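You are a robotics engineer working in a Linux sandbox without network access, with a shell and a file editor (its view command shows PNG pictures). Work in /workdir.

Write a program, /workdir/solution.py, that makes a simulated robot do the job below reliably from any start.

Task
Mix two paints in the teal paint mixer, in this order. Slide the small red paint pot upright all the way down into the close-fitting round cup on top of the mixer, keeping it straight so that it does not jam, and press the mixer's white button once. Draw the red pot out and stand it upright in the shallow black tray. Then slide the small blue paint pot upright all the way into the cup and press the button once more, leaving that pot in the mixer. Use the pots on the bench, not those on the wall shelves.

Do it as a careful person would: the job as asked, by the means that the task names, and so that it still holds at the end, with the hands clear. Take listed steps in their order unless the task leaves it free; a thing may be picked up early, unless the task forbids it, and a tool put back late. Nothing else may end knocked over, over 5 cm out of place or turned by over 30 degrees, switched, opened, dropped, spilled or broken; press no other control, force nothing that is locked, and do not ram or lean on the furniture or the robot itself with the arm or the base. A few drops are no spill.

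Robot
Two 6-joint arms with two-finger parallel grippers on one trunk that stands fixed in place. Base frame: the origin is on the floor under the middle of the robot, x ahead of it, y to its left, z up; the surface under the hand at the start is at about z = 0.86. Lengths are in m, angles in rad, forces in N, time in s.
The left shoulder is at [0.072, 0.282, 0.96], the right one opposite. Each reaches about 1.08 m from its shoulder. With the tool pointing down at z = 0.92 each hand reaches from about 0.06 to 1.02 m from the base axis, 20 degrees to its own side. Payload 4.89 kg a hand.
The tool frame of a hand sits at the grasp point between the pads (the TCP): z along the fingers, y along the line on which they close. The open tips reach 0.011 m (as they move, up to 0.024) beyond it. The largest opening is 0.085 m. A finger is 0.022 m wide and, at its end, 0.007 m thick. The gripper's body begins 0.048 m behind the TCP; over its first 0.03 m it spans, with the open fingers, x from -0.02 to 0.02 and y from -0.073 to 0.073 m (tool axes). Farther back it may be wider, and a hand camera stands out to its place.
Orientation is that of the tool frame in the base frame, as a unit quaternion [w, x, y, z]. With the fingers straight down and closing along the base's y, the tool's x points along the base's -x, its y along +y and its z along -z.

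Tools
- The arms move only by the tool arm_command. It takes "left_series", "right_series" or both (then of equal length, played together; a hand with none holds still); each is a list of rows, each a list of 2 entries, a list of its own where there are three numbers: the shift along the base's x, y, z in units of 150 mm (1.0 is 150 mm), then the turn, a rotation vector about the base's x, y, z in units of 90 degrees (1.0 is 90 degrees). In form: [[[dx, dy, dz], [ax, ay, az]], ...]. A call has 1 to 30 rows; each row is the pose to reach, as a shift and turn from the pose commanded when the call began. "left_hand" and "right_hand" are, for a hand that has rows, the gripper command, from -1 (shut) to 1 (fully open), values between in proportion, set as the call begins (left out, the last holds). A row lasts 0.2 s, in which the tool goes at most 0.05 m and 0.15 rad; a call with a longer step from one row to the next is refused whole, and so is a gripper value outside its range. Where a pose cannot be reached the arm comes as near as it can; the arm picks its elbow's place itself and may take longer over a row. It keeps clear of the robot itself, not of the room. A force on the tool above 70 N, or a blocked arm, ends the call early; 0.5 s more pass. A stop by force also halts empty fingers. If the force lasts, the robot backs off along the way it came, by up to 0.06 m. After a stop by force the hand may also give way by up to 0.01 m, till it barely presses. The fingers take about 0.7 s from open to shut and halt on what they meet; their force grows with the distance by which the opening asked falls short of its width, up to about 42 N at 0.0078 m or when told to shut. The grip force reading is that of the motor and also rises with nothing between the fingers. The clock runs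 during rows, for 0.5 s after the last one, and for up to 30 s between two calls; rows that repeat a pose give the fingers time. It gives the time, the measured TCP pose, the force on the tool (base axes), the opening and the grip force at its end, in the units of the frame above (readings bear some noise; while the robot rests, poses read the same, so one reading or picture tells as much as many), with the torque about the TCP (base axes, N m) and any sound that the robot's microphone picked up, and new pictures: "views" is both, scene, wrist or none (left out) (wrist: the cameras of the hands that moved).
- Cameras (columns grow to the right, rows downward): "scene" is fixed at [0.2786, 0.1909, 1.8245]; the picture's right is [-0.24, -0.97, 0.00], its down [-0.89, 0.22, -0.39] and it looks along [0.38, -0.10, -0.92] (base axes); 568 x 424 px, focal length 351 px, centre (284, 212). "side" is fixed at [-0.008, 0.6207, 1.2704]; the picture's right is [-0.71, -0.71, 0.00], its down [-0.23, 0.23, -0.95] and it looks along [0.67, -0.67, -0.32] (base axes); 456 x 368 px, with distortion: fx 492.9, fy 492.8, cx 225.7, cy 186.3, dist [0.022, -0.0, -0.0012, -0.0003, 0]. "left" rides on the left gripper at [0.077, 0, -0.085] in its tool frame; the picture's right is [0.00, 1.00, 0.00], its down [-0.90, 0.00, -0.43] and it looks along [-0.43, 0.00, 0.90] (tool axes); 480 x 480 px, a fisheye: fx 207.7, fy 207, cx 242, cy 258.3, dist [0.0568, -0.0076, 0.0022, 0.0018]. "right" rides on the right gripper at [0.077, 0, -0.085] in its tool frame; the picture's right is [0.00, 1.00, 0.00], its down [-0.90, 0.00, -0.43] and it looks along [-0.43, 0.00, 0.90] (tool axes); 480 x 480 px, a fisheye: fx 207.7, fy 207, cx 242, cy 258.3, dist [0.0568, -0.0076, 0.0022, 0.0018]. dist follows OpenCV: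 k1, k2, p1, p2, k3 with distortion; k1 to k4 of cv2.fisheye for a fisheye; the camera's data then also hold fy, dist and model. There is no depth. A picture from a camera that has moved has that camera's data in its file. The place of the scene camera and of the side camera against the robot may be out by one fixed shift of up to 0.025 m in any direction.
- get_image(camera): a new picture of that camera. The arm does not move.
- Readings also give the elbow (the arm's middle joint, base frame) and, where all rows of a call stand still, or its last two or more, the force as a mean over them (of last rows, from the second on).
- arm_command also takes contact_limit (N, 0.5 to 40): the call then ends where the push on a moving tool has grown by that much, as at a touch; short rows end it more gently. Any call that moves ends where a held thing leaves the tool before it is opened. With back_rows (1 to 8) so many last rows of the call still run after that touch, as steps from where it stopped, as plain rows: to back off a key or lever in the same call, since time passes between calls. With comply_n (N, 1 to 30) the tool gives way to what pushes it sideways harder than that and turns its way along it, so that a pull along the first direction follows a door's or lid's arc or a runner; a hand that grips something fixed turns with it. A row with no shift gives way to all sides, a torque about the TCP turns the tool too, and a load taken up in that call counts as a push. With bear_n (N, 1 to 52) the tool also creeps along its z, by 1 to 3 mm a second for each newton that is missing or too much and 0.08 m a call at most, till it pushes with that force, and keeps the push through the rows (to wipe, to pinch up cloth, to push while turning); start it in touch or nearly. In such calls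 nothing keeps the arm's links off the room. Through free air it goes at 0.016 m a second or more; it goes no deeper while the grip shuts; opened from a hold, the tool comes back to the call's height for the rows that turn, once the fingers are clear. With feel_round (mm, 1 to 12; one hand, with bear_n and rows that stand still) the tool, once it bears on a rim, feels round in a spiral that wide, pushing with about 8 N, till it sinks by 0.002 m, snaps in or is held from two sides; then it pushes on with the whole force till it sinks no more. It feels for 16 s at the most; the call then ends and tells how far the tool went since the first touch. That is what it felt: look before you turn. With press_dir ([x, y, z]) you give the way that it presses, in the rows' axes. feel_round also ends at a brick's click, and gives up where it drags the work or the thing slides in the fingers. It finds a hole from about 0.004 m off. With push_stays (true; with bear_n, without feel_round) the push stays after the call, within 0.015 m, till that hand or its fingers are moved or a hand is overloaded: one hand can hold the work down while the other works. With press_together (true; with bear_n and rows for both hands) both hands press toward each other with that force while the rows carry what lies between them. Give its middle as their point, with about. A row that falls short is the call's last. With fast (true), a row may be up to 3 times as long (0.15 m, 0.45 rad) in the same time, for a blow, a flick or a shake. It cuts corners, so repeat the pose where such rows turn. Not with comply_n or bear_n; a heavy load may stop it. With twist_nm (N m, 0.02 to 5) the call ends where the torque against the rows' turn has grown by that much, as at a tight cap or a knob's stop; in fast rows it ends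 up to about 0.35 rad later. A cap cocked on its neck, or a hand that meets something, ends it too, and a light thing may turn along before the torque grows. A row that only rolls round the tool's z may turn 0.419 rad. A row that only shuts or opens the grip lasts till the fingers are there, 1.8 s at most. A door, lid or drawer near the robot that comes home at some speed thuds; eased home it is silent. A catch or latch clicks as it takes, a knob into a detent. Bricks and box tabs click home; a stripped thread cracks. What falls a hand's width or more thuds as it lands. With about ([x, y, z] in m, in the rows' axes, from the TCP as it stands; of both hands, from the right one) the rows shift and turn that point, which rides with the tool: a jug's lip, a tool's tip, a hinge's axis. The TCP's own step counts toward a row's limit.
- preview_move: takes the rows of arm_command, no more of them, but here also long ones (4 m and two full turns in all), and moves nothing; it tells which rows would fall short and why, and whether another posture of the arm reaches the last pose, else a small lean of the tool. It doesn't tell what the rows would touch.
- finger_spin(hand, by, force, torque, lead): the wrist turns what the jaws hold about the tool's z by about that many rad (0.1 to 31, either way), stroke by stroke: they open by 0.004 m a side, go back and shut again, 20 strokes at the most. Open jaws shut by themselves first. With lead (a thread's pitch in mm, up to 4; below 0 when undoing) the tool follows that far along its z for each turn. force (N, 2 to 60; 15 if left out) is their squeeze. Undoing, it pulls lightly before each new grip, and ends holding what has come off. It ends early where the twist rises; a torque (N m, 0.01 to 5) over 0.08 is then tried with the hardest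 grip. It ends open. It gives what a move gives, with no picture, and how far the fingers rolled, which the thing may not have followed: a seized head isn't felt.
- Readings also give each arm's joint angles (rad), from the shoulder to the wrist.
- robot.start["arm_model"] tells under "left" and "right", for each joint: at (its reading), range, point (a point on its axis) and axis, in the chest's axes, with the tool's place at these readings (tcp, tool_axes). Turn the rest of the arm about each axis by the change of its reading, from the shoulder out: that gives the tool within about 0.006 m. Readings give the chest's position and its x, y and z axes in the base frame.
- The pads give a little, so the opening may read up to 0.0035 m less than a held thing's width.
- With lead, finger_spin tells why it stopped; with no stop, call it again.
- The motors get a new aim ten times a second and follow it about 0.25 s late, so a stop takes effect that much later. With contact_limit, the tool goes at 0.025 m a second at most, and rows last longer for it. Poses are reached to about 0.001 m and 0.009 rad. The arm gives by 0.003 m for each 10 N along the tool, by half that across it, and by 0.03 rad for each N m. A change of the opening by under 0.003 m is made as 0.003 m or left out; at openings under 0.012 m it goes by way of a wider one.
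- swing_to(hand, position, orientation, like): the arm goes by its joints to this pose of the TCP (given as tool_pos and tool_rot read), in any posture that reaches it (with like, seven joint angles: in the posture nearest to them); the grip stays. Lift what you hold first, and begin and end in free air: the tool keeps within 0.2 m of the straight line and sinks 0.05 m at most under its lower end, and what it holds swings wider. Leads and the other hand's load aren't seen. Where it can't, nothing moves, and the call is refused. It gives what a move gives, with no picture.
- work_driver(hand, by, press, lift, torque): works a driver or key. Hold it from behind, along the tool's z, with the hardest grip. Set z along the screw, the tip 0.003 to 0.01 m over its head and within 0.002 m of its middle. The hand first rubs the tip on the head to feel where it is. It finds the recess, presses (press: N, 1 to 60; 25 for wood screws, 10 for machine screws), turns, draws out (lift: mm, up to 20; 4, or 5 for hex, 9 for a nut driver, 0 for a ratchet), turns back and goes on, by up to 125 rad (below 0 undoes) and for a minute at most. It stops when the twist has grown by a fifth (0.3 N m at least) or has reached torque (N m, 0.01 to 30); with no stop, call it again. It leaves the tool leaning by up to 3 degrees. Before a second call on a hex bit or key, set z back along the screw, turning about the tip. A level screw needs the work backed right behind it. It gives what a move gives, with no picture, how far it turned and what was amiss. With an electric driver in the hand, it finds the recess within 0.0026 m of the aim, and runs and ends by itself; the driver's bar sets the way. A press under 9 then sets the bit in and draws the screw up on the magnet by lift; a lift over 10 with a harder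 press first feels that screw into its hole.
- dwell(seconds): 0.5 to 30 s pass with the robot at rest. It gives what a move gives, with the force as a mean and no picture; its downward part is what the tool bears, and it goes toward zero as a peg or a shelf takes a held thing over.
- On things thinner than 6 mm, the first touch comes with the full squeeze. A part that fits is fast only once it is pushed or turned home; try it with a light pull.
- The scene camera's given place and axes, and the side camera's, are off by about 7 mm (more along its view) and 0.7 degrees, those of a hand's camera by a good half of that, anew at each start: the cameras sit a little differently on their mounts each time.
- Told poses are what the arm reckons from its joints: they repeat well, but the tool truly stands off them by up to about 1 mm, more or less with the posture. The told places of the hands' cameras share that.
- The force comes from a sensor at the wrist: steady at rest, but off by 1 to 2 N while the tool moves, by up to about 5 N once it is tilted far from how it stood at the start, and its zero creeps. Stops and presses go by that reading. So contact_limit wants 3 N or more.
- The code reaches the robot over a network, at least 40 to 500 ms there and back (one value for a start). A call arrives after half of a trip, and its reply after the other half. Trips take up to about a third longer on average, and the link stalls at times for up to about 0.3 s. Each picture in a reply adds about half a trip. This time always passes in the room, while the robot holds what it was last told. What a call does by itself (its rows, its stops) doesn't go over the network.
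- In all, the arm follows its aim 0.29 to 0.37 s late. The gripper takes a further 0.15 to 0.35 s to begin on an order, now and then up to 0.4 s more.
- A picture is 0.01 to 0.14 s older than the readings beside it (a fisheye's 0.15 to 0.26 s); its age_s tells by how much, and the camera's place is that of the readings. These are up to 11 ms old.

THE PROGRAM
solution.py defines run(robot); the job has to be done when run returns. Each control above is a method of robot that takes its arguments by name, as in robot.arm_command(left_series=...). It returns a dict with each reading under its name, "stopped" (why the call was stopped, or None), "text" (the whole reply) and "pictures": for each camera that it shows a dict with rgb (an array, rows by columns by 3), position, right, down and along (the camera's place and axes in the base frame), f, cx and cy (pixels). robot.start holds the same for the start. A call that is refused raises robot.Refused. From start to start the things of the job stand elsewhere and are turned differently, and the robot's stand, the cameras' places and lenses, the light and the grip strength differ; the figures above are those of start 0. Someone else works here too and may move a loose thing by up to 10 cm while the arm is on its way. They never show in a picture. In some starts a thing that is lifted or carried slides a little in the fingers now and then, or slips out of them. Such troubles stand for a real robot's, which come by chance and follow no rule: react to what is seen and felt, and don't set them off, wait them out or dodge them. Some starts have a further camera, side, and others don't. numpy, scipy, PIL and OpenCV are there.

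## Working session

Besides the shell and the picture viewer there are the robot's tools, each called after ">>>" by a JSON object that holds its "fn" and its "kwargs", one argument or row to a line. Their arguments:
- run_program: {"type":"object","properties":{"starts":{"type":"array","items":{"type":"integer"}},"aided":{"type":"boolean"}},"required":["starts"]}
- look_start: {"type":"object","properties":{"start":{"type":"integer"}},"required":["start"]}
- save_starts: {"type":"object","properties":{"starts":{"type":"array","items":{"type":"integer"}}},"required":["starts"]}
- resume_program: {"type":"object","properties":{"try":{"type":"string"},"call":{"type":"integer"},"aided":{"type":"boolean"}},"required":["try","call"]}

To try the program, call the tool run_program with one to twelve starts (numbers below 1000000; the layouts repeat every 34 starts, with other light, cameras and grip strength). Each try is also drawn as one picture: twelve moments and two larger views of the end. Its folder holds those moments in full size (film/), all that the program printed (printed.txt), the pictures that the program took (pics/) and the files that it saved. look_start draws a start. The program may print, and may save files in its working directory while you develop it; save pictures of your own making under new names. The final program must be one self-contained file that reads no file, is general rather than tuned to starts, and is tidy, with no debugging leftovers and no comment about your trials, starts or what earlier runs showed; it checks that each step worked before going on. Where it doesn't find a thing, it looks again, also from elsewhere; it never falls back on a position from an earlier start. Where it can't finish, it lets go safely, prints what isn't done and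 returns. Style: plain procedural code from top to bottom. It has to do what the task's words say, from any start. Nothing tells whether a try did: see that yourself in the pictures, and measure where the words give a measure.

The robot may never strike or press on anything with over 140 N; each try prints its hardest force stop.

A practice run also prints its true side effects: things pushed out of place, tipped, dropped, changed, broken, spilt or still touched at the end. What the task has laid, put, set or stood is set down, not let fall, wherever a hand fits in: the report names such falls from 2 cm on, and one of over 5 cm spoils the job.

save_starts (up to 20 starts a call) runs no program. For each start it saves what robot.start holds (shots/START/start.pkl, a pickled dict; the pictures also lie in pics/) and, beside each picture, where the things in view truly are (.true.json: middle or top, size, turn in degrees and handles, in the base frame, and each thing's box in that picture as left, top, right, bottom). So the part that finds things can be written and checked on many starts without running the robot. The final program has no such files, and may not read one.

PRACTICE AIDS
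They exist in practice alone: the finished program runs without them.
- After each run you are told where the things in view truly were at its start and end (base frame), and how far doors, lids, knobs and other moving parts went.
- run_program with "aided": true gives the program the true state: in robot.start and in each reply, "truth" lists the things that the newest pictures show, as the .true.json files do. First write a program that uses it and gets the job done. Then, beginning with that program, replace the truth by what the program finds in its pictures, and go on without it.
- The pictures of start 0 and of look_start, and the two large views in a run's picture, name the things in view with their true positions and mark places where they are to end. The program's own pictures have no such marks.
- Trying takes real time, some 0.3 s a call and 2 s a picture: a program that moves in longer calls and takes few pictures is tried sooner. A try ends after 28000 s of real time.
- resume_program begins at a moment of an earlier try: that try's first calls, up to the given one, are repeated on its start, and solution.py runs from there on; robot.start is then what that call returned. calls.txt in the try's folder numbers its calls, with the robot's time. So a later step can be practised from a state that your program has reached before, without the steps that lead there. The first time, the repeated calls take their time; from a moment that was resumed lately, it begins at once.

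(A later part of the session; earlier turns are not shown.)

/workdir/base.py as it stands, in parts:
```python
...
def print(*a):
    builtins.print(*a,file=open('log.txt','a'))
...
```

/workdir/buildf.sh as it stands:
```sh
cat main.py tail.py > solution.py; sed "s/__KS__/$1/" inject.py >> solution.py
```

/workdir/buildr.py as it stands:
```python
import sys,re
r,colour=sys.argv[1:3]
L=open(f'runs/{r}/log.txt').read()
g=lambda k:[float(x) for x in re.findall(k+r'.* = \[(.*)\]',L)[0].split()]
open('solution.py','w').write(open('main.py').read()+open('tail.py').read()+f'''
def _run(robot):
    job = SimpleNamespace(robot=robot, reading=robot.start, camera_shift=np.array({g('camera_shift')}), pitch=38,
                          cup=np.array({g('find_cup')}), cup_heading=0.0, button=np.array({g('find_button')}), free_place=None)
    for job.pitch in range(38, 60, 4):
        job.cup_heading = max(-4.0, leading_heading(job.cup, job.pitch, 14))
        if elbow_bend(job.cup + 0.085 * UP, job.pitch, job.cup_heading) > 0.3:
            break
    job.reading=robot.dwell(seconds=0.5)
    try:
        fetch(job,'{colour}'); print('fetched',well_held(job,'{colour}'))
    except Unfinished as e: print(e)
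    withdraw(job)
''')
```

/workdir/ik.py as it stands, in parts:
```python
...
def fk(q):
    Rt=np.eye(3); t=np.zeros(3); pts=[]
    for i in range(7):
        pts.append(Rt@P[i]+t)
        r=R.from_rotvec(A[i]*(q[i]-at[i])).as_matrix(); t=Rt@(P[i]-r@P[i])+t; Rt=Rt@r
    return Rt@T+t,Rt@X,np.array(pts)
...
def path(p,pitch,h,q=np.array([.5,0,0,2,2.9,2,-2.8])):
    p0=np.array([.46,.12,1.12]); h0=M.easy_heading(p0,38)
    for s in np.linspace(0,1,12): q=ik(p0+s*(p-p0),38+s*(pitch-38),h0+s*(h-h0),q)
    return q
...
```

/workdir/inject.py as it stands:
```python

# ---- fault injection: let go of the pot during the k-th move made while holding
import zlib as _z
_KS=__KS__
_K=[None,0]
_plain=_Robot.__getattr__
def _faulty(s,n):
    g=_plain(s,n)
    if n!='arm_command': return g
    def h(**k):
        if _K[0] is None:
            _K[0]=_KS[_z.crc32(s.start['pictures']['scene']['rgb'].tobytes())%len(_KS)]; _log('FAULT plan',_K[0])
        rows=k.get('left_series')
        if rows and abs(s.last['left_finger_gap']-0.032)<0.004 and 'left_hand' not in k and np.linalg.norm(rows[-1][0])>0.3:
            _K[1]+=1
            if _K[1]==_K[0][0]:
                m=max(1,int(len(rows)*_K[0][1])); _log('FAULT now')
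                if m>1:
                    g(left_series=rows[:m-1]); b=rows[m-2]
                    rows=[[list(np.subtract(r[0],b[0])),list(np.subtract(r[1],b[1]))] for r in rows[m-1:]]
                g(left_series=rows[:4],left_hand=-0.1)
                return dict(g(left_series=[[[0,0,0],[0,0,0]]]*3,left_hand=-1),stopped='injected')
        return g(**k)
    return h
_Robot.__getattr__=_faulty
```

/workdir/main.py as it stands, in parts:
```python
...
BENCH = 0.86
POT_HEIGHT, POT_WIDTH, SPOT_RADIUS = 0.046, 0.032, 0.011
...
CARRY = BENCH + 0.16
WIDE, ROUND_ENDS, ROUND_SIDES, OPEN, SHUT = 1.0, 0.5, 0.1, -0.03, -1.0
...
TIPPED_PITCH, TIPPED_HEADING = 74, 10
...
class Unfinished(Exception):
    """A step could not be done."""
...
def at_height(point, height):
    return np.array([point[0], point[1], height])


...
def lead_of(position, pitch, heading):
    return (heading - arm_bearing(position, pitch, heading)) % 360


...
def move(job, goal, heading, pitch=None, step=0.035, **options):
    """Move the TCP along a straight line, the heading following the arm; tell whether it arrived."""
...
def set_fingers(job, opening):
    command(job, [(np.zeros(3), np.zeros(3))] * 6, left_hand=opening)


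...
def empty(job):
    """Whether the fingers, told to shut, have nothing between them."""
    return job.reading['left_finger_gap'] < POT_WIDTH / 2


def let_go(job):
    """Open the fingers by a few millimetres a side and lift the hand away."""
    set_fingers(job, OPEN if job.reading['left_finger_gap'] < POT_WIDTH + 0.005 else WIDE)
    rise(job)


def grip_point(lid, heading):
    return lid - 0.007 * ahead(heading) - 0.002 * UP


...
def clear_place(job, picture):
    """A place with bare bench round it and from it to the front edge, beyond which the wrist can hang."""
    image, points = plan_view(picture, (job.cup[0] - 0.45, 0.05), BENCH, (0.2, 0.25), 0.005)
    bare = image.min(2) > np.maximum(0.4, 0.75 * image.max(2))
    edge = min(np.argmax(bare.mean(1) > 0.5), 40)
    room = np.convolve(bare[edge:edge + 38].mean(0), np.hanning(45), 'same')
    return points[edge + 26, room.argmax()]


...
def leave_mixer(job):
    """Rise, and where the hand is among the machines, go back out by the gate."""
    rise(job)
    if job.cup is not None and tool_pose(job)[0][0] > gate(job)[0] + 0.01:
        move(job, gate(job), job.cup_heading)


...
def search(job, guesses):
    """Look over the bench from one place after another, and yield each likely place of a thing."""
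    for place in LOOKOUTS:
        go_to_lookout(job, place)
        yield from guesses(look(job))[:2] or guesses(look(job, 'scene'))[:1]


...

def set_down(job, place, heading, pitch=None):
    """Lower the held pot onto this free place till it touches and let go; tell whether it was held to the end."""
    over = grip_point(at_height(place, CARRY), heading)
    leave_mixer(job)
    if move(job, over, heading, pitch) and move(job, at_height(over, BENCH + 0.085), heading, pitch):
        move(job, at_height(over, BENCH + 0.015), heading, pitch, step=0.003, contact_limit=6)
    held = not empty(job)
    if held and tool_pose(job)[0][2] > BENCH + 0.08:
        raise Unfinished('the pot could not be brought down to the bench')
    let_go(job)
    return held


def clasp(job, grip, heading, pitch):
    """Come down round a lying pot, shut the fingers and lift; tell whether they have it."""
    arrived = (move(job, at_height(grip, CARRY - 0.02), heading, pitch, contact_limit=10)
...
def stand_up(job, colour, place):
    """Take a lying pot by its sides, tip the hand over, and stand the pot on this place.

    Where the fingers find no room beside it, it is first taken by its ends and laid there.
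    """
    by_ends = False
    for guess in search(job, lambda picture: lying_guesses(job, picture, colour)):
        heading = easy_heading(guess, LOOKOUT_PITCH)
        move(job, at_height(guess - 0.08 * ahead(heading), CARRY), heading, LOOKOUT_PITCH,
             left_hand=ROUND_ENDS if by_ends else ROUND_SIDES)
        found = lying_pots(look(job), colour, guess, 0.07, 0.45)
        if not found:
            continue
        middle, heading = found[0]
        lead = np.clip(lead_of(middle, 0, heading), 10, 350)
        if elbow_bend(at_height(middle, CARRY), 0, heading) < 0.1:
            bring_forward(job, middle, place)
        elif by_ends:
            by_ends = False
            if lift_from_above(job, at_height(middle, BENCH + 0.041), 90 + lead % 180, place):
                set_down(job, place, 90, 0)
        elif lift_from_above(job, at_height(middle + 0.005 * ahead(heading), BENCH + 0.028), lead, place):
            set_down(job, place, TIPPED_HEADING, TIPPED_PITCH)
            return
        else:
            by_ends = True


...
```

```bash
cd /workdir && sed -n '/stand_up/,$p' runs/019_start9/log.txt | cut -c1-135 | head -90; python buildr.py 018_start6 red
```

```text
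  stand_up red [ 0.5797 -0.035   0.86  ]
   #20 arm_c t 158.4 [0.4598, 0.1206, 1.1193] F [-1.1, -1.4, -1.2] gap 0.0408 
   #21 pic 11 left
   -> lying_pots red = [(array([ 0.772, -0.01 ,  0.882]), 0)]
   #22 arm_c t 163.3 [0.6917, -0.0108, 1.0198] F [-1.3, -0.9, -1.1] gap 0.0467 
   #23 pic 12 left ([0.768, -0.005, 0.876], 88)
   -> lying_pots red [ 0.772 -0.01   0.882] = [(array([ 0.768, -0.006,  0.882]), 348)]
   lift_from_above [ 0.7729 -0.007   0.888 ] 10.194 [ 0.5797 -0.035   0.86  ]
    #24 arm_c t 166.8 [0.5799, -0.0346, 1.0209] F [0.3, 0.4, -0.5] gap 0.0467 
    #25 arm_c t 169.7 [0.5801, -0.0347, 1.0202] F [0.4, 0.3, -0.2] gap 0.0467 
    clasp [ 0.7729 -0.007   0.888 ] -11.938 0
     #26 arm_c t 178.8 [0.7725, -0.007, 0.9991] F [-0.1, 0.1, -0.3] gap 0.0467 
     #27 arm_c t 183.1 [0.7733, -0.0074, 0.927] F [0.2, 0.4, 0.7] gap 0.0467 stopped in row 4 (left hand): the force on the tool change
     #28 arm_c t 185.1 [0.7731, -0.0076, 1.0199] F [-0.2, 0.1, 0.0] gap 0.0467 
    -> clasp = False
    #29 arm_c t 187.8 [0.5797, -0.035, 1.02] F [0.4, 0.3, 0.1] gap 0.0467 
    #30 arm_c t 190.6 [0.58, -0.0348, 1.0199] F [0.0, 0.7, 0.0] gap 0.0467 
   -> lift_from_above = False
   #31 arm_c t 193.5 [0.4197, -0.0996, 1.1303] F [-0.6, -1.3, -1.6] gap 0.0467 
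   #32 pic 13 left
   -> lying_pots red = [(array([ 0.772, -0.008,  0.882]), 336)]
   #33 arm_c t 198.4 [0.6918, -0.0079, 1.0203] F [-1.0, -0.8, -1.5] gap 0.0639 
   #34 pic 14 left ([0.768, -0.005, 0.876], 88)
   -> lying_pots red [ 0.772 -0.008  0.882] = [(array([ 0.768, -0.006,  0.882]), 348)]
   lift_from_above [ 0.768 -0.006  0.901] 100.194 [ 0.5797 -0.035   0.86  ]
    #35 arm_c t 201.9 [0.5796, -0.0356, 1.0195] F [0.3, 0.7, -0.3] gap 0.0639 
    #36 arm_c t 206.4 [0.5801, -0.0351, 1.0198] F [0.1, 0.3, -0.3] gap 0.0639 
    clasp [ 0.768 -0.006  0.901] 78.000 0
     #37 arm_c t 215.3 [0.7676, -0.0059, 0.9999] F [0.1, 0.5, -0.3] gap 0.0639 
     #38 arm_c t 220.5 [0.7679, -0.0056, 0.9012] F [0.4, 0.3, -0.2] gap 0.0639 
     #39 arm_c t 223.3 [0.7678, -0.0056, 0.9013] F [0.6, 0.6, -0.1] gap 0.0464 
     #40 arm_c t 225.4 [0.7685, -0.0062, 0.9208] F [0.1, 0.4, -0.8] gap 0.0464 
     #41 arm_c t 227.5 [0.7687, -0.0065, 1.0199] F [0.2, 0.0, -1.0] gap 0.0464 
    -> clasp = True
    #42 arm_c t 229.9 [0.579, -0.0347, 1.0202] F [0.6, 0.8, -1.2] gap 0.0464 
    #43 arm_c t 234.2 [0.5797, -0.0354, 1.0199] F [0.2, 0.8, -0.4] gap 0.0464 
   -> lift_from_above = True
   set_down [ 0.5797 -0.035   0.86  ] 90 0
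    #44 arm_c t 239.7 [0.58, -0.0412, 1.0181] F [0.1, 0.8, -0.6] gap 0.0464 
    #45 arm_c t 241.6 [0.5797, -0.0421, 0.9448] F [0.2, 0.7, -0.6] gap 0.0464 
    #46 arm_c t 246.1 [0.5802, -0.0425, 0.9012] F [0.4, 0.7, 0.7] gap 0.0464 stopped in row 18 (left hand): the force on the tool chang
    #47 arm_c t 249.1 [0.5801, -0.0424, 0.9013] F [0.5, 0.9, 0.2] gap 0.0848 
    #48 arm_c t 251.4 [0.5796, -0.0421, 1.0203] F [0.2, 0.4, -0.3] gap 0.0848 
   -> set_down = True
   #49 arm_c t 256.3 [0.4403, 0.2992, 1.1196] F [-0.1, -0.6, -1.2] gap 0.0848 
   #50 pic 15 left
   -> lying_pots red = [(array([ 0.576, -0.046,  0.882]), 12)]
   #51 arm_c t 261.6 [0.4955, -0.0458, 1.0199] F [-0.9, -0.7, -0.9] gap 0.0467 
   #52 pic 16 left ([0.581, -0.055, 0.876], 88) ([0.482, 0.092, 0.883], 0)
   -> lying_pots red [ 0.576 -0.046  0.882] = [(array([ 0.58 , -0.056,  0.882]), 0)]
   lift_from_above [ 0.585 -0.056  0.888] 32.092 [ 0.5797 -0.035   0.86  ]
    #53 arm_c t 265.2 [0.5801, -0.0347, 1.02] F [0.1, 0.6, -0.1] gap 0.0467 
    #54 arm_c t 267.1 [0.5799, -0.0347, 1.0199] F [-0.1, 0.5, -0.6] gap 0.0467 
    clasp [ 0.585 -0.056  0.888] 0.218 0
     #55 arm_c t 269.5 [0.5844, -0.0564, 1.0002] F [0.0, 0.8, -0.5] gap 0.0467 
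     #56 arm_c t 275.2 [0.5854, -0.0559, 0.888] F [0.2, 0.8, 0.0] gap 0.0467 
     #57 arm_c t 278.1 [0.5854, -0.0559, 0.8881] F [0.4, 0.8, 0.1] gap 0.0328 
     #58 arm_c t 280.1 [0.5852, -0.0558, 0.9077] F [0.2, 0.7, -0.9] gap 0.0328 
     #59 arm_c t 282.4 [0.5849, -0.0558, 1.0202] F [0.2, 0.8, -0.8] gap 0.0328 
    -> clasp = True
    #60 arm_c t 283.9 [0.5797, -0.0352, 1.02] F [0.1, 0.7, -0.7] gap 0.0328 
    #61 arm_c t 285.7 [0.5796, -0.0353, 1.0196] F [0.3, 0.7, -0.6] gap 0.0325 
   -> lift_from_above = True
   set_down [ 0.5797 -0.035   0.86  ] 10 74
    #62 arm_c t 290.8 [0.573, -0.0363, 1.0185] F [-1.8, -1.8, -3.5] gap 0.0325 
    #63 arm_c t 292.6 [0.5726, -0.0357, 0.9445] F [-1.6, -1.9, -3.4] gap 0.0325 
    #64 arm_c t 296.6 [0.5616, -0.0366, 0.9265] F [-1.1, -1.7, -3.3] gap 0.0325 stopped in row 12 (left hand): the arm was blocked (for
    #65 arm_c t 299.3 [0.5611, -0.0366, 0.9268] F [-1.2, -1.7, -2.7] gap 0.0408 
    #66 arm_c t 301.3 [0.5616, -0.0365, 1.0197] F [-1.7, -1.7, -3.3] gap 0.0408 
   -> set_down = True
  pick_from_bench red
   #67 arm_c t 305.0 [0.4596, 0.1202, 1.12] F [-0.7, -1.1, -1.0] gap 0.0408 
   #68 pic 17 left
   -> pot_guesses . red = [array([ 0.5643, -0.0458,  0.906 ])]
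   #69 arm_c t 308.3 [0.4541, -0.0462, 1.0198] F [-0.6, -0.8, -1.3] gap 0.0408 
   #70 pic 18 left ([0.566, -0.045, 0.883], 0) ([0.482, 0.092, 0.883], 0)
   -> find_lid red [ 0.5643 -0.0458  0.906 ] = [ 0.565  -0.0458  0.9084]
   -> clearest_heading . [ 0.565  -0.0458  0.906 ] = -0.577
   #71 arm_c t 311.0 [0.5587, -0.0455, 1.0056] F [-1.2, -1.2, -1.6] gap 0.0408 
   grasp red [ 0.565  -0.0458  0.906 ] -0.577
    #72 arm_c t 312.7 [0.5573, -0.0454, 0.9432] F [-0.8, -1.7, -1.7] gap 0.0408 
    #73 pic 19 left ([0.566, -0.045, 0.883], 0) ([0.482, 0.092, 0.883], 0)
    -> find_lid red [ 0.565  -0.0458  0.906 ] = [ 0.5655 -0.0451  0.906 ]
    #74 arm_c t 316.1 [0.5584, -0.0454, 0.9046] F [-0.7, -1.7, -1.2] gap 0.0408 
    #75 pic 20 left ([0.566, -0.045, 0.883], 0) ([0.482, 0.092, 0.883], 0)
    -> find_lid red [ 0.5655 -0.0451  0.906 ] = [ 0.5655 -0.0451  0.9054]
    #76 arm_c t 319.6 [0.5583, -0.0454, 0.9047] F [-0.8, -1.8, -0.8] gap 0.0328 
    #77 arm_c t 321.9 [0.559, -0.0456, 1.0197] F [-0.9, -1.5, -2.3] gap 0.0328 
   -> grasp = [ 0.5655 -0.0451  0.906 ]
  -> pick_from_bench = True
```

>>> {"fn": "resume_program", "kwargs": {
  "try": "018_start6",
  "call": 76,
  "aided": true
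}}

```text
start 6: the program ran to its end; ended at 319 s after 93 calls; force stops 0; side effects: none; picture: runs/020_start6/film.png
truly, at the start (base frame, m): bright paint pot middle [0.685, -0.049, 0.883], turned -120.0 degrees; paint mixer cup top [0.935, 0.04, 0.926], turned -90.0 degrees; paint mixer shake button middle [0.865, 0.07, 0.923], slid to -0.0 (shut 0.0, open 0.002); badge tray inside top [0.571, -0.13, 0.863], turned 0.0 degrees; bright paint pot middle [0.516, 0.064, 0.883], turned 70.0 degrees; badge press lever middle [0.798, -0.15, 1.191], turned to -0.0 degrees (shut 0.0, open 35.0); raw robot casting middle [0.655, 0.26, 0.896], turned -90.0 degrees; raw dragon casting middle [0.655, 0.35, 0.913], turned -90.0 degrees; badge press ram middle [0.82, -0.15, 1.043], slid to -0.0 (shut 0.0, open 0.087); sponge middle [0.52, 0.43, 0.876]; badge tray middle [0.571, -0.13, 0.87], turned 0.0 degrees; curing box start button middle [0.77, 0.33, 0.903], slid to -0.0 (shut 0.0, open 0.002); sleeve sealer dwell knob middle [0.75, -0.375, 0.919], turned to 0.0 degrees (shut 0.0, open 60.0); badge blank middle [0.686, -0.19, 0.862], turned -90.0 degrees; bright paint pot middle [0.786, 0.03, 0.883], turned 0.0 degrees; night bus bagged disc middle [0.556, -0.499, 0.876], turned -86.0 degrees
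truly, at the end (base frame, m): bright paint pot middle [0.534, 0.195, 0.883], turned 77.0 degrees; paint mixer cup top [0.935, 0.04, 0.926], turned -63.0 degrees; paint mixer shake button middle [0.865, 0.07, 0.923], slid to -0.0 (shut 0.0, open 0.002); badge tray inside top [0.572, -0.131, 0.863], turned 0.0 degrees; bright paint pot middle [0.516, 0.064, 0.883], turned 70.0 degrees; raw robot casting middle [0.655, 0.26, 0.896], turned -90.0 degrees; badge tray middle [0.572, -0.131, 0.87], turned 0.0 degrees; raw dragon casting middle [0.655, 0.35, 0.913], turned -90.0 degrees; sponge middle [0.52, 0.43, 0.876]; bright paint pot middle [0.786, 0.03, 0.883], turned 0.0 degrees; badge blank middle [0.686, -0.11, 0.862], turned -90.0 degrees; curing box start button middle [0.77, 0.33, 0.903], slid to -0.0 (shut 0.0, open 0.002); badge press lever middle [0.798, -0.15, 1.191], turned to -0.0 degrees (shut 0.0, open 35.0); night bus bagged disc middle [0.556, -0.499, 0.876], turned -86.0 degrees; disc mailer middle [0.525, -0.67, 0.868], turned -90.0 degrees; slow tide bagged disc middle [0.555, -0.5, 0.865], turned -90.0 degrees
truly, parts that move: paint mixer shake button slides from 0 (shut) to 2 (open) mm: -0 at the start, -0 to 2.5 on the way, -0 at the end; badge press lever turns from 0 (shut) to 35 (open) degrees: -0 at the start, -0 to -0 on the way, -0 at the end; badge press ram slides from 0 (shut) to 87 (open) mm: -0 at the start, -0 to -0 on the way, -0 at the end; curing box start button slides from 0 (shut) to 2 (open) mm: -0 at the start, -0 to -0 on the way, -0 at the end; sleeve sealer dwell knob turns from 0 (shut) to 60 (open) degrees: 0 at the start, 0 to 0 on the way, 0 at the end; curing box hood turns from 0 (shut) to 85 (open) degrees: -0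 at the start, -0 to -0 on the way, -0 at the end; paint mixer spinning cup turns from 0 (shut) to 360 (open) degrees: 0 at the start, -1107.4 to 0 on the way, -1107.3 at the end
fetched True
```

```bash
cd /workdir && cat > lg.sh <<'E'
grep -E "FAULT|stand_up|set_down|lying_|clear_pl|thud|pick_from|clasp|bring_|lift_from|slide_into|stopped" runs/$1/log.txt | sed 's/stopped in row.*(left hand)://; s/the force on the tool changed by.*/touch/' | cut -c1-150 | head -${2:-50}
E
sh lg.sh 020_start6; python buildr.py 018_start1 blue
```

```text
  pick_from_bench red
  -> pick_from_bench = False
  pick_from_mixer red
  -> pick_from_mixer = False
  -> lying_on_mixer . red = None
  -> clear_place . = [0.535 0.195 0.86 ]
  stand_up red [0.535 0.195 0.86 ]
   -> lying_pots red = [(array([ 0.608, -0.172,  0.882]), 42), (array([ 1.008, -0.374,  0.882]), 48)]
   -> lying_pots red [ 0.608 -0.172  0.882] = [(array([ 0.608, -0.168,  0.882]), 48)]
   lift_from_above [ 0.6113 -0.1643  0.888 ] 85.925 [0.535 0.195 0.86 ]
    clasp [ 0.6113 -0.1643  0.888 ] 48.360 0
     #34 arm_c t 164.4 [0.6118, -0.1644, 0.9024] F [-0.3, -0.7, 0.9] gap 0.0473  touch
    -> clasp = False
   -> lift_from_above = False
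   -> lying_pots red = [(array([ 0.608, -0.168,  0.882]), 54)]
   -> lying_pots red [ 0.608 -0.168  0.882] = [(array([ 0.608, -0.168,  0.882]), 48)]
   lift_from_above [ 0.608 -0.168  0.901] 175.925 [0.535 0.195 0.86 ]
    clasp [ 0.608 -0.168  0.901] 138.000 0
    -> clasp = True
   -> lift_from_above = True
   set_down [0.535 0.195 0.86 ] 90 0
    #55 arm_c t 242.5 [0.5354, 0.1881, 0.9021] F [0.4, -0.7, 1.0] gap 0.046  touch
   -> set_down = True
   -> lying_pots red = [(array([0.534, 0.212, 0.882]), 0)]
   -> lying_pots red [0.534 0.212 0.882] = [(array([0.536, 0.21 , 0.882]), 0)]
   lift_from_above [0.541 0.21  0.888] 10.000 [0.535 0.195 0.86 ]
    clasp [0.541 0.21  0.888] 0.418 0
    -> clasp = True
   -> lift_from_above = True
   set_down [0.535 0.195 0.86 ] 10 74
    #73 arm_c t 285.6 [0.5281, 0.1936, 0.8961] F [-4.3, -0.5, 3.4] gap 0.032  touch
   -> set_down = True
  pick_from_bench red
  -> pick_from_bench = True
  set_down [0.534  0.1943 0.906 ] 4.238
   #90 arm_c t 312.4 [0.5274, 0.1937, 0.9037] F [-2.3, -1.7, 1.5] gap 0.032  touch
  -> set_down = True
```

>>> {"fn": "resume_program", "kwargs": {
  "try": "018_start1",
  "call": 102,
  "aided": true
}}

```text
start 1: the program ran to its end; ended at 309 s after 51 calls; force stops 0; side effects: none; picture: runs/021_start1/film.png
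truly, at the start (base frame, m): bright paint pot middle [0.612, 0.081, 0.883], turned 152.0 degrees; paint mixer cup top [0.935, -0.01, 0.926], turned -90.0 degrees; paint mixer shake button middle [0.865, 0.02, 0.923], slid to -0.0 (shut 0.0, open 0.002); badge tray inside top [0.489, -0.18, 0.863], turned 0.0 degrees; bright paint pot middle [0.516, 0.209, 0.883], turned 116.0 degrees; badge tray middle [0.489, -0.18, 0.87], turned 0.0 degrees; badge press lever middle [0.798, -0.2, 1.191], turned to -0.0 degrees (shut 0.0, open 35.0); sponge middle [0.52, 0.38, 0.876]; raw dragon casting middle [0.655, 0.3, 0.913], turned -90.0 degrees; badge blank middle [0.604, -0.16, 0.862], turned -90.0 degrees; raw robot casting middle [0.655, 0.21, 0.896], turned -90.0 degrees; badge blank middle [0.604, -0.24, 0.862], turned -90.0 degrees; water jug middle [0.595, 0.52, 0.932], turned -90.0 degrees; badge press ram middle [0.82, -0.2, 1.043], slid to -0.0 (shut 0.0, open 0.087); bright paint pot middle [0.704, -0.02, 0.883], turned 0.0 degrees; curing box start button middle [0.77, 0.28, 0.903], slid to -0.0 (shut 0.0, open 0.002)
truly, at the end (base frame, m): bright paint pot middle [0.491, -0.18, 0.887], turned -8.0 degrees; paint mixer cup top [0.935, -0.01, 0.926], turned 106.0 degrees; paint mixer shake button middle [0.865, 0.02, 0.923], slid to -0.0 (shut 0.0, open 0.002); badge tray inside top [0.489, -0.18, 0.863], turned 0.0 degrees; bright paint pot middle [0.575, 0.014, 0.876], turned -67.0 degrees; raw robot casting middle [0.655, 0.21, 0.896], turned -90.0 degrees; raw dragon casting middle [0.655, 0.3, 0.913], turned -90.0 degrees; sponge middle [0.52, 0.38, 0.876]; bright paint pot middle [0.704, -0.02, 0.883], turned 0.0 degrees; badge tray middle [0.489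, -0.18, 0.87], turned 0.0 degrees; badge blank middle [0.604, -0.16, 0.862], turned -90.0 degrees; curing box start button middle [0.77, 0.28, 0.903], slid to -0.0 (shut 0.0, open 0.002); night bus bagged disc middle [0.556, -0.549, 0.876], turned -86.0 degrees; slow tide bagged disc middle [0.555, -0.55, 0.865], turned -90.0 degrees
truly, parts that move: paint mixer shake button slides from 0 (shut) to 2 (open) mm: -0 at the start, -0 to 2.5 on the way, -0 at the end; badge press lever turns from 0 (shut) to 35 (open) degrees: -0 at the start, -0 to -0 on the way, -0 at the end; badge press ram slides from 0 (shut) to 87 (open) mm: -0 at the start, -0 to -0 on the way, -0 at the end; curing box start button slides from 0 (shut) to 2 (open) mm: -0 at the start, -0 to -0 on the way, -0 at the end; paint mixer spinning cup turns from 0 (shut) to 360 (open) degrees: 0 at the start, 0 to 1011.9 on the way, 524.2 at the end; curing box hood turns from 0 (shut) to 85 (open) degrees: -0 at the start, -0 to -0 on the way, -0 at the end; sleeve sealer dwell knob turns from 0 (shut) to 60 (open) degrees: 0 at the start, 0 to 0 on the way, 0 at the end; ultrasonic bath start button slides from 0 (shut) to 2 (open) mm: -0 at the start, -0 to -0 on the way, -0 at the end
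the pot could not be brought down to the bench
```

```bash
cd /workdir && sh lg.sh 021_start1; python buildr.py 018_start3 blue
```

```text
  pick_from_bench blue
  -> pick_from_bench = False
  pick_from_mixer blue
  -> pick_from_mixer = False
  -> lying_on_mixer . blue = [ 0.856  -0.0115  0.941 ]
  -> clear_place . = [ 0.5353 -0.005   0.86  ]
  bring_forward [ 0.856  -0.0115  0.941 ] [ 0.5353 -0.005   0.86  ]
   clasp [ 0.856  -0.0115  0.95  ] -4.000 38
   -> clasp = True
   set_down [ 0.5353 -0.005   0.86  ] 0.000
    #30 arm_c t 241.3 [0.5292, -0.0053, 0.8903] F [-0.2, -0.2, 1.0] gap 0.03  touch
   -> set_down = True
  stand_up blue [ 0.5353 -0.005   0.86  ]
   -> lying_pots blue = [(array([ 0.528, -0.002,  0.882]), 180)]
   -> lying_pots blue [ 0.528 -0.002  0.882] = [(array([ 0.528, -0.004,  0.882]), 180)]
   lift_from_above [ 0.523 -0.004  0.888] 210.574 [ 0.5353 -0.005   0.86  ]
    clasp [ 0.523 -0.004  0.888] 179.763 0
    -> clasp = True
   -> lift_from_above = True
   set_down [ 0.5353 -0.005   0.86  ] 10 74
    #49 arm_c t 302.8 [0.5287, -0.0059, 0.945] F [-2.6, -0.8, 0.6] gap 0.0192 heard: thud  the held thing left the tool; the commanded pose is now the
```

>>> {"fn": "resume_program", "kwargs": {
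  "try": "018_start3",
  "call": 101,
  "aided": true
}}

```text
start 3: the program ran to its end; ended at 336 s after 70 calls; force stops 0; side effects: none; picture: runs/022_start3/film.png
truly, at the start (base frame, m): bright paint pot middle [0.482, 0.151, 0.883], turned 150.0 degrees; paint mixer cup top [0.935, 0.04, 0.926], turned -90.0 degrees; paint mixer shake button middle [0.865, 0.07, 0.923], slid to -0.0 (shut 0.0, open 0.002); badge tray inside top [0.47, -0.13, 0.863], turned 0.0 degrees; bright paint pot middle [0.584, 0.095, 0.883], turned 98.0 degrees; badge tray middle [0.47, -0.13, 0.87], turned 0.0 degrees; badge press lever middle [0.798, -0.15, 1.191], turned to -0.0 degrees (shut 0.0, open 35.0); badge blank middle [0.585, -0.11, 0.862], turned -90.0 degrees; badge blank middle [0.585, -0.19, 0.862], turned -90.0 degrees; raw robot casting middle [0.655, 0.26, 0.896], turned -90.0 degrees; raw dragon casting middle [0.655, 0.35, 0.913], turned -90.0 degrees; badge press ram middle [0.82, -0.15, 1.043], slid to -0.0 (shut 0.0, open 0.087); sponge middle [0.52, 0.43, 0.876]; bright paint pot middle [0.685, 0.03, 0.883], turned 0.0 degrees; curing box start button middle [0.77, 0.33, 0.903], slid to -0.0 (shut 0.0, open 0.002)
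truly, at the end (base frame, m): bright paint pot middle [0.47, -0.131, 0.887], turned -114.0 degrees; paint mixer cup top [0.935, 0.04, 0.926], turned 13.0 degrees; paint mixer shake button middle [0.865, 0.07, 0.923], slid to -0.0 (shut 0.0, open 0.002); badge tray inside top [0.47, -0.13, 0.863], turned 0.0 degrees; bright paint pot middle [0.529, 0.178, 0.883], turned -62.0 degrees; raw robot casting middle [0.655, 0.26, 0.896], turned -90.0 degrees; bright paint pot middle [0.685, 0.03, 0.883], turned 0.0 degrees; badge tray middle [0.47, -0.13, 0.87], turned 0.0 degrees; badge blank middle [0.585, -0.11, 0.862], turned -90.0 degrees; raw dragon casting middle [0.655, 0.35, 0.913], turned -90.0 degrees; sponge middle [0.52, 0.43, 0.876]; badge blank middle [0.585, -0.19, 0.862], turned -90.0 degrees; curing box start button middle [0.77, 0.33, 0.903], slid to -0.0 (shut 0.0, open 0.002); badge press lever middle [0.798, -0.15, 1.191], turned to -0.0 degrees (shut 0.0, open 35.0); night bus bagged disc middle [0.556, -0.499, 0.876], turned -86.0 degrees; disc mailer middle [0.525, -0.67, 0.868], turned -90.0 degrees
truly, parts that move: paint mixer shake button slides from 0 (shut) to 2 (open) mm: -0 at the start, -0 to 2.5 on the way, -0 at the end; badge press lever turns from 0 (shut) to 35 (open) degrees: -0 at the start, -0 to -0 on the way, -0 at the end; badge press ram slides from 0 (shut) to 87 (open) mm: -0 at the start, -0 to -0 on the way, -0 at the end; curing box start button slides from 0 (shut) to 2 (open) mm: -0 at the start, -0 to -0 on the way, -0 at the end; paint mixer spinning cup turns from 0 (shut) to 360 (open) degrees: 0 at the start, -859.2 to 0 on the way, -822.6 at the end; curing box hood turns from 0 (shut) to 85 (open) degrees: -0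 at the start, -0 to -0 on the way, -0 at the end; sleeve sealer dwell knob turns from 0 (shut) to 60 (open) degrees: 0 at the start, 0 to 0 on the way, 0 at the end
fetched True
```

```bash
cd /workdir && sh lg.sh 022_start3
```

```text
  pick_from_bench blue
  -> pick_from_bench = False
  pick_from_mixer blue
  -> pick_from_mixer = False
  -> lying_on_mixer . blue = [0.8791 0.0392 0.941 ]
  -> clear_place . = [0.5308 0.175  0.86  ]
  bring_forward [0.8791 0.0392 0.941 ] [0.5308 0.175  0.86  ]
   clasp [0.8791 0.0392 0.95  ] -4.000 38
   -> clasp = True
   set_down [0.5308 0.175  0.86  ] 4.438
    #30 arm_c t 230.9 [0.5247, 0.1749, 0.8901] F [-1.8, -0.4, 1.0] gap 0.0304  touch
   -> set_down = True
  stand_up blue [0.5308 0.175  0.86  ]
   -> lying_pots blue = [(array([0.526, 0.176, 0.882]), 180)]
   -> lying_pots blue [0.526 0.176 0.882] = [(array([0.526, 0.178, 0.882]), 186)]
   lift_from_above [0.521  0.1775 0.888 ] 199.447 [0.5308 0.175  0.86  ]
    clasp [0.521  0.1775 0.888 ] 185.811 0
    -> clasp = True
   -> lift_from_above = True
   set_down [0.5308 0.175  0.86  ] 10 74
    #50 arm_c t 295.6 [0.5243, 0.1737, 0.8945] F [-2.6, -1.3, 1.6] gap 0.0319  touch
   -> set_down = True
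  pick_from_bench blue
  -> pick_from_bench = True
  set_down [0.5293 0.1777 0.906 ] 2.335
   #67 arm_c t 328.6 [0.5224, 0.177, 0.9037] F [-1.8, -0.4, 1.0] gap 0.0325  touch
  -> set_down = True
```

```bash
cd /workdir && grep "blocked" runs/019_start9/log.txt; cat > t2.py <<'E'
from ik import *
np.set_printoptions(precision=3,suppress=True,linewidth=200)
for x,y,z,p,h in ((.573,-.036,.9265,74,10),(.573,-.036,.894,74,10),(.528,.194,.894,74,10),(.4485,.1985,.889,74,10),(.449,-.095,.889,74,10),(.573,-.036,.894,74,-10),(.573,-.036,.894,74,-20),(.573,-.036,.894,68,-10)):
    q=path(np.array([x,y,z]),p,h); print(x,y,z,p,h,'lead',round(M.lead_of(np.array([x,y,z]),p,h)),q); print('   ',fk(q)[2][3:].round(3).tolist())
E
python t2.py; ls runs/019_start9/film
```

```text
    #64 arm_c t 296.6 [0.5616, -0.0366, 0.9265] F [-1.1, -1.7, -3.3] gap 0.0325 stopped in row 12 (left hand): the arm was blocked (forearm on something outside); the com
0.573 -0.036 0.9265 74 10 lead 57 [ 0.815  0.836 -0.     1.787  3.712  2.504 -2.745]
    [[0.271, 0.186, 1.245], [0.405, 0.044, 0.905], [0.312, -0.043, 0.905], [0.438, -0.06, 0.966]]
0.573 -0.036 0.894 74 10 lead 57 [ 0.815  0.905 -0.     1.772  3.767  2.504 -2.745]
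    [[0.284, 0.172, 1.223], [0.405, 0.044, 0.872], [0.312, -0.043, 0.872], [0.438, -0.06, 0.933]]
0.528 0.194 0.894 74 10 lead 37 [ 0.456  0.792 -0.     2.36   4.382  2.174 -2.943]
    [[0.329, 0.28, 1.258], [0.325, 0.282, 0.866], [0.269, 0.168, 0.866], [0.393, 0.17, 0.933]]
0.4485 0.1985 0.889 74 10 lead 44 [ 0.572  0.828 -0.     2.503  4.529  2.282 -2.892]
    [[0.319, 0.245, 1.248], [0.258, 0.284, 0.863], [0.189, 0.178, 0.863], [0.314, 0.175, 0.928]]
0.449 -0.095 0.889 74 10 lead 71 [ 1.057  0.875  0.     1.816  3.55   2.705 -2.479]
    [[0.214, 0.133, 1.233], [0.298, -0.016, 0.88], [0.188, -0.079, 0.88], [0.314, -0.119, 0.928]]
0.573 -0.036 0.894 74 -10 lead 31 [ 0.702  0.865  0.     1.938  4.054  2.076 -2.982]
    [[0.303, 0.206, 1.236], [0.402, 0.122, 0.866], [0.32, 0.025, 0.866], [0.438, -0.012, 0.933]]
0.573 -0.036 0.894 74 -20 lead 17 [ 0.623  0.849 -0.     2.005  4.136  1.834 -3.064]
    [[0.315, 0.228, 1.241], [0.405, 0.163, 0.865], [0.331, 0.06, 0.865], [0.445, 0.011, 0.933]]
0.573 -0.036 0.894 68 -10 lead 31 [ 0.694  0.794 -0.     1.966  3.896  2.049 -2.931]
    [[0.289, 0.221, 1.258], [0.401, 0.128, 0.894], [0.319, 0.03, 0.894], [0.443, -0.013, 0.947]]
00_0s.png
01_19s.png
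02_46s.png
03_66s.png
04_89s.png
05_108s.png
06_131s.png
07_146s.png
08_191s.png
09_227s.png
10_291s.png
11_338s.png
```

```bash
cd /workdir && cat > ed.py <<'E'
import re
s=open('main.py').read()
def swap(a,b):
    global s
    assert s.count(a)==1,(s.count(a),a)
    s=s.replace(a,b)
def find(name): return re.search(r'^def %s\(.*?(?=^def |^# -----|\Z)'%name,s,re.S|re.M)
def cut(name):
    global s
    m=find(name); s=s[:m.start()]+s[m.end():]; return m.group(0)
def put(name,text):
    global s
    m=find(name); s=s[:m.start()]+text.strip('\n')+'\n\n\n'+s[m.end():]
def save(): open('main.py','w').write(s.rstrip('\n')+'\n')
E
python - <<'E'
from ed import *
put('set_down','''
def set_down(job, place, heading, pitch=None):
    """Lower the held pot onto this free place till it touches, and let go; tell whether it was held to the end."""
    over = grip_point(at_height(place, CARRY), heading)
    leave_mixer(job)
    if move(job, over, heading, pitch) and move(job, at_height(over, BENCH + 0.085), heading, pitch):
        move(job, at_height(over, BENCH + 0.015), heading, pitch, step=0.003, contact_limit=6)
    else:
        set_fingers(job, SHUT)
        if not empty(job):
            raise Unfinished('the pot could not be brought down to the bench')
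    held = not empty(job)
    let_go(job)
    return held
''')
swap("< POT_WIDTH / 2","< POT_WIDTH - 0.005")
swap("set_down(job, place, TIPPED_HEADING, TIPPED_PITCH)","set_down(job, place - [0.075, 0, 0], TIPPED_HEADING, TIPPED_PITCH)")
swap('''tip the hand over, and stand the pot on this place.

    Where the fingers find no room beside it, it is first taken by its ends and laid there.
''','''tip the hand over, and stand the pot between this place and the bench's edge.

    The tipped wrist hangs beyond that edge. A pot with no room beside it is first taken by its ends
    and laid on the place.
''')
swap('''"""A place with bare bench round it and from it to the front edge, beyond which the wrist can hang."""''','''"""A place with bare bench round it and from it to the bench's front edge."""''')
save()
E
sh buildf.sh "[(2,0.6),(2,0.9),(3,0.5),(4,1.0),(5,0.2),(5,0.6),(6,0.3),(6,0.9),(7,0.9),(8,0.9),(9,0.7),(10,0.4)]"
```

```text
(no output)
```

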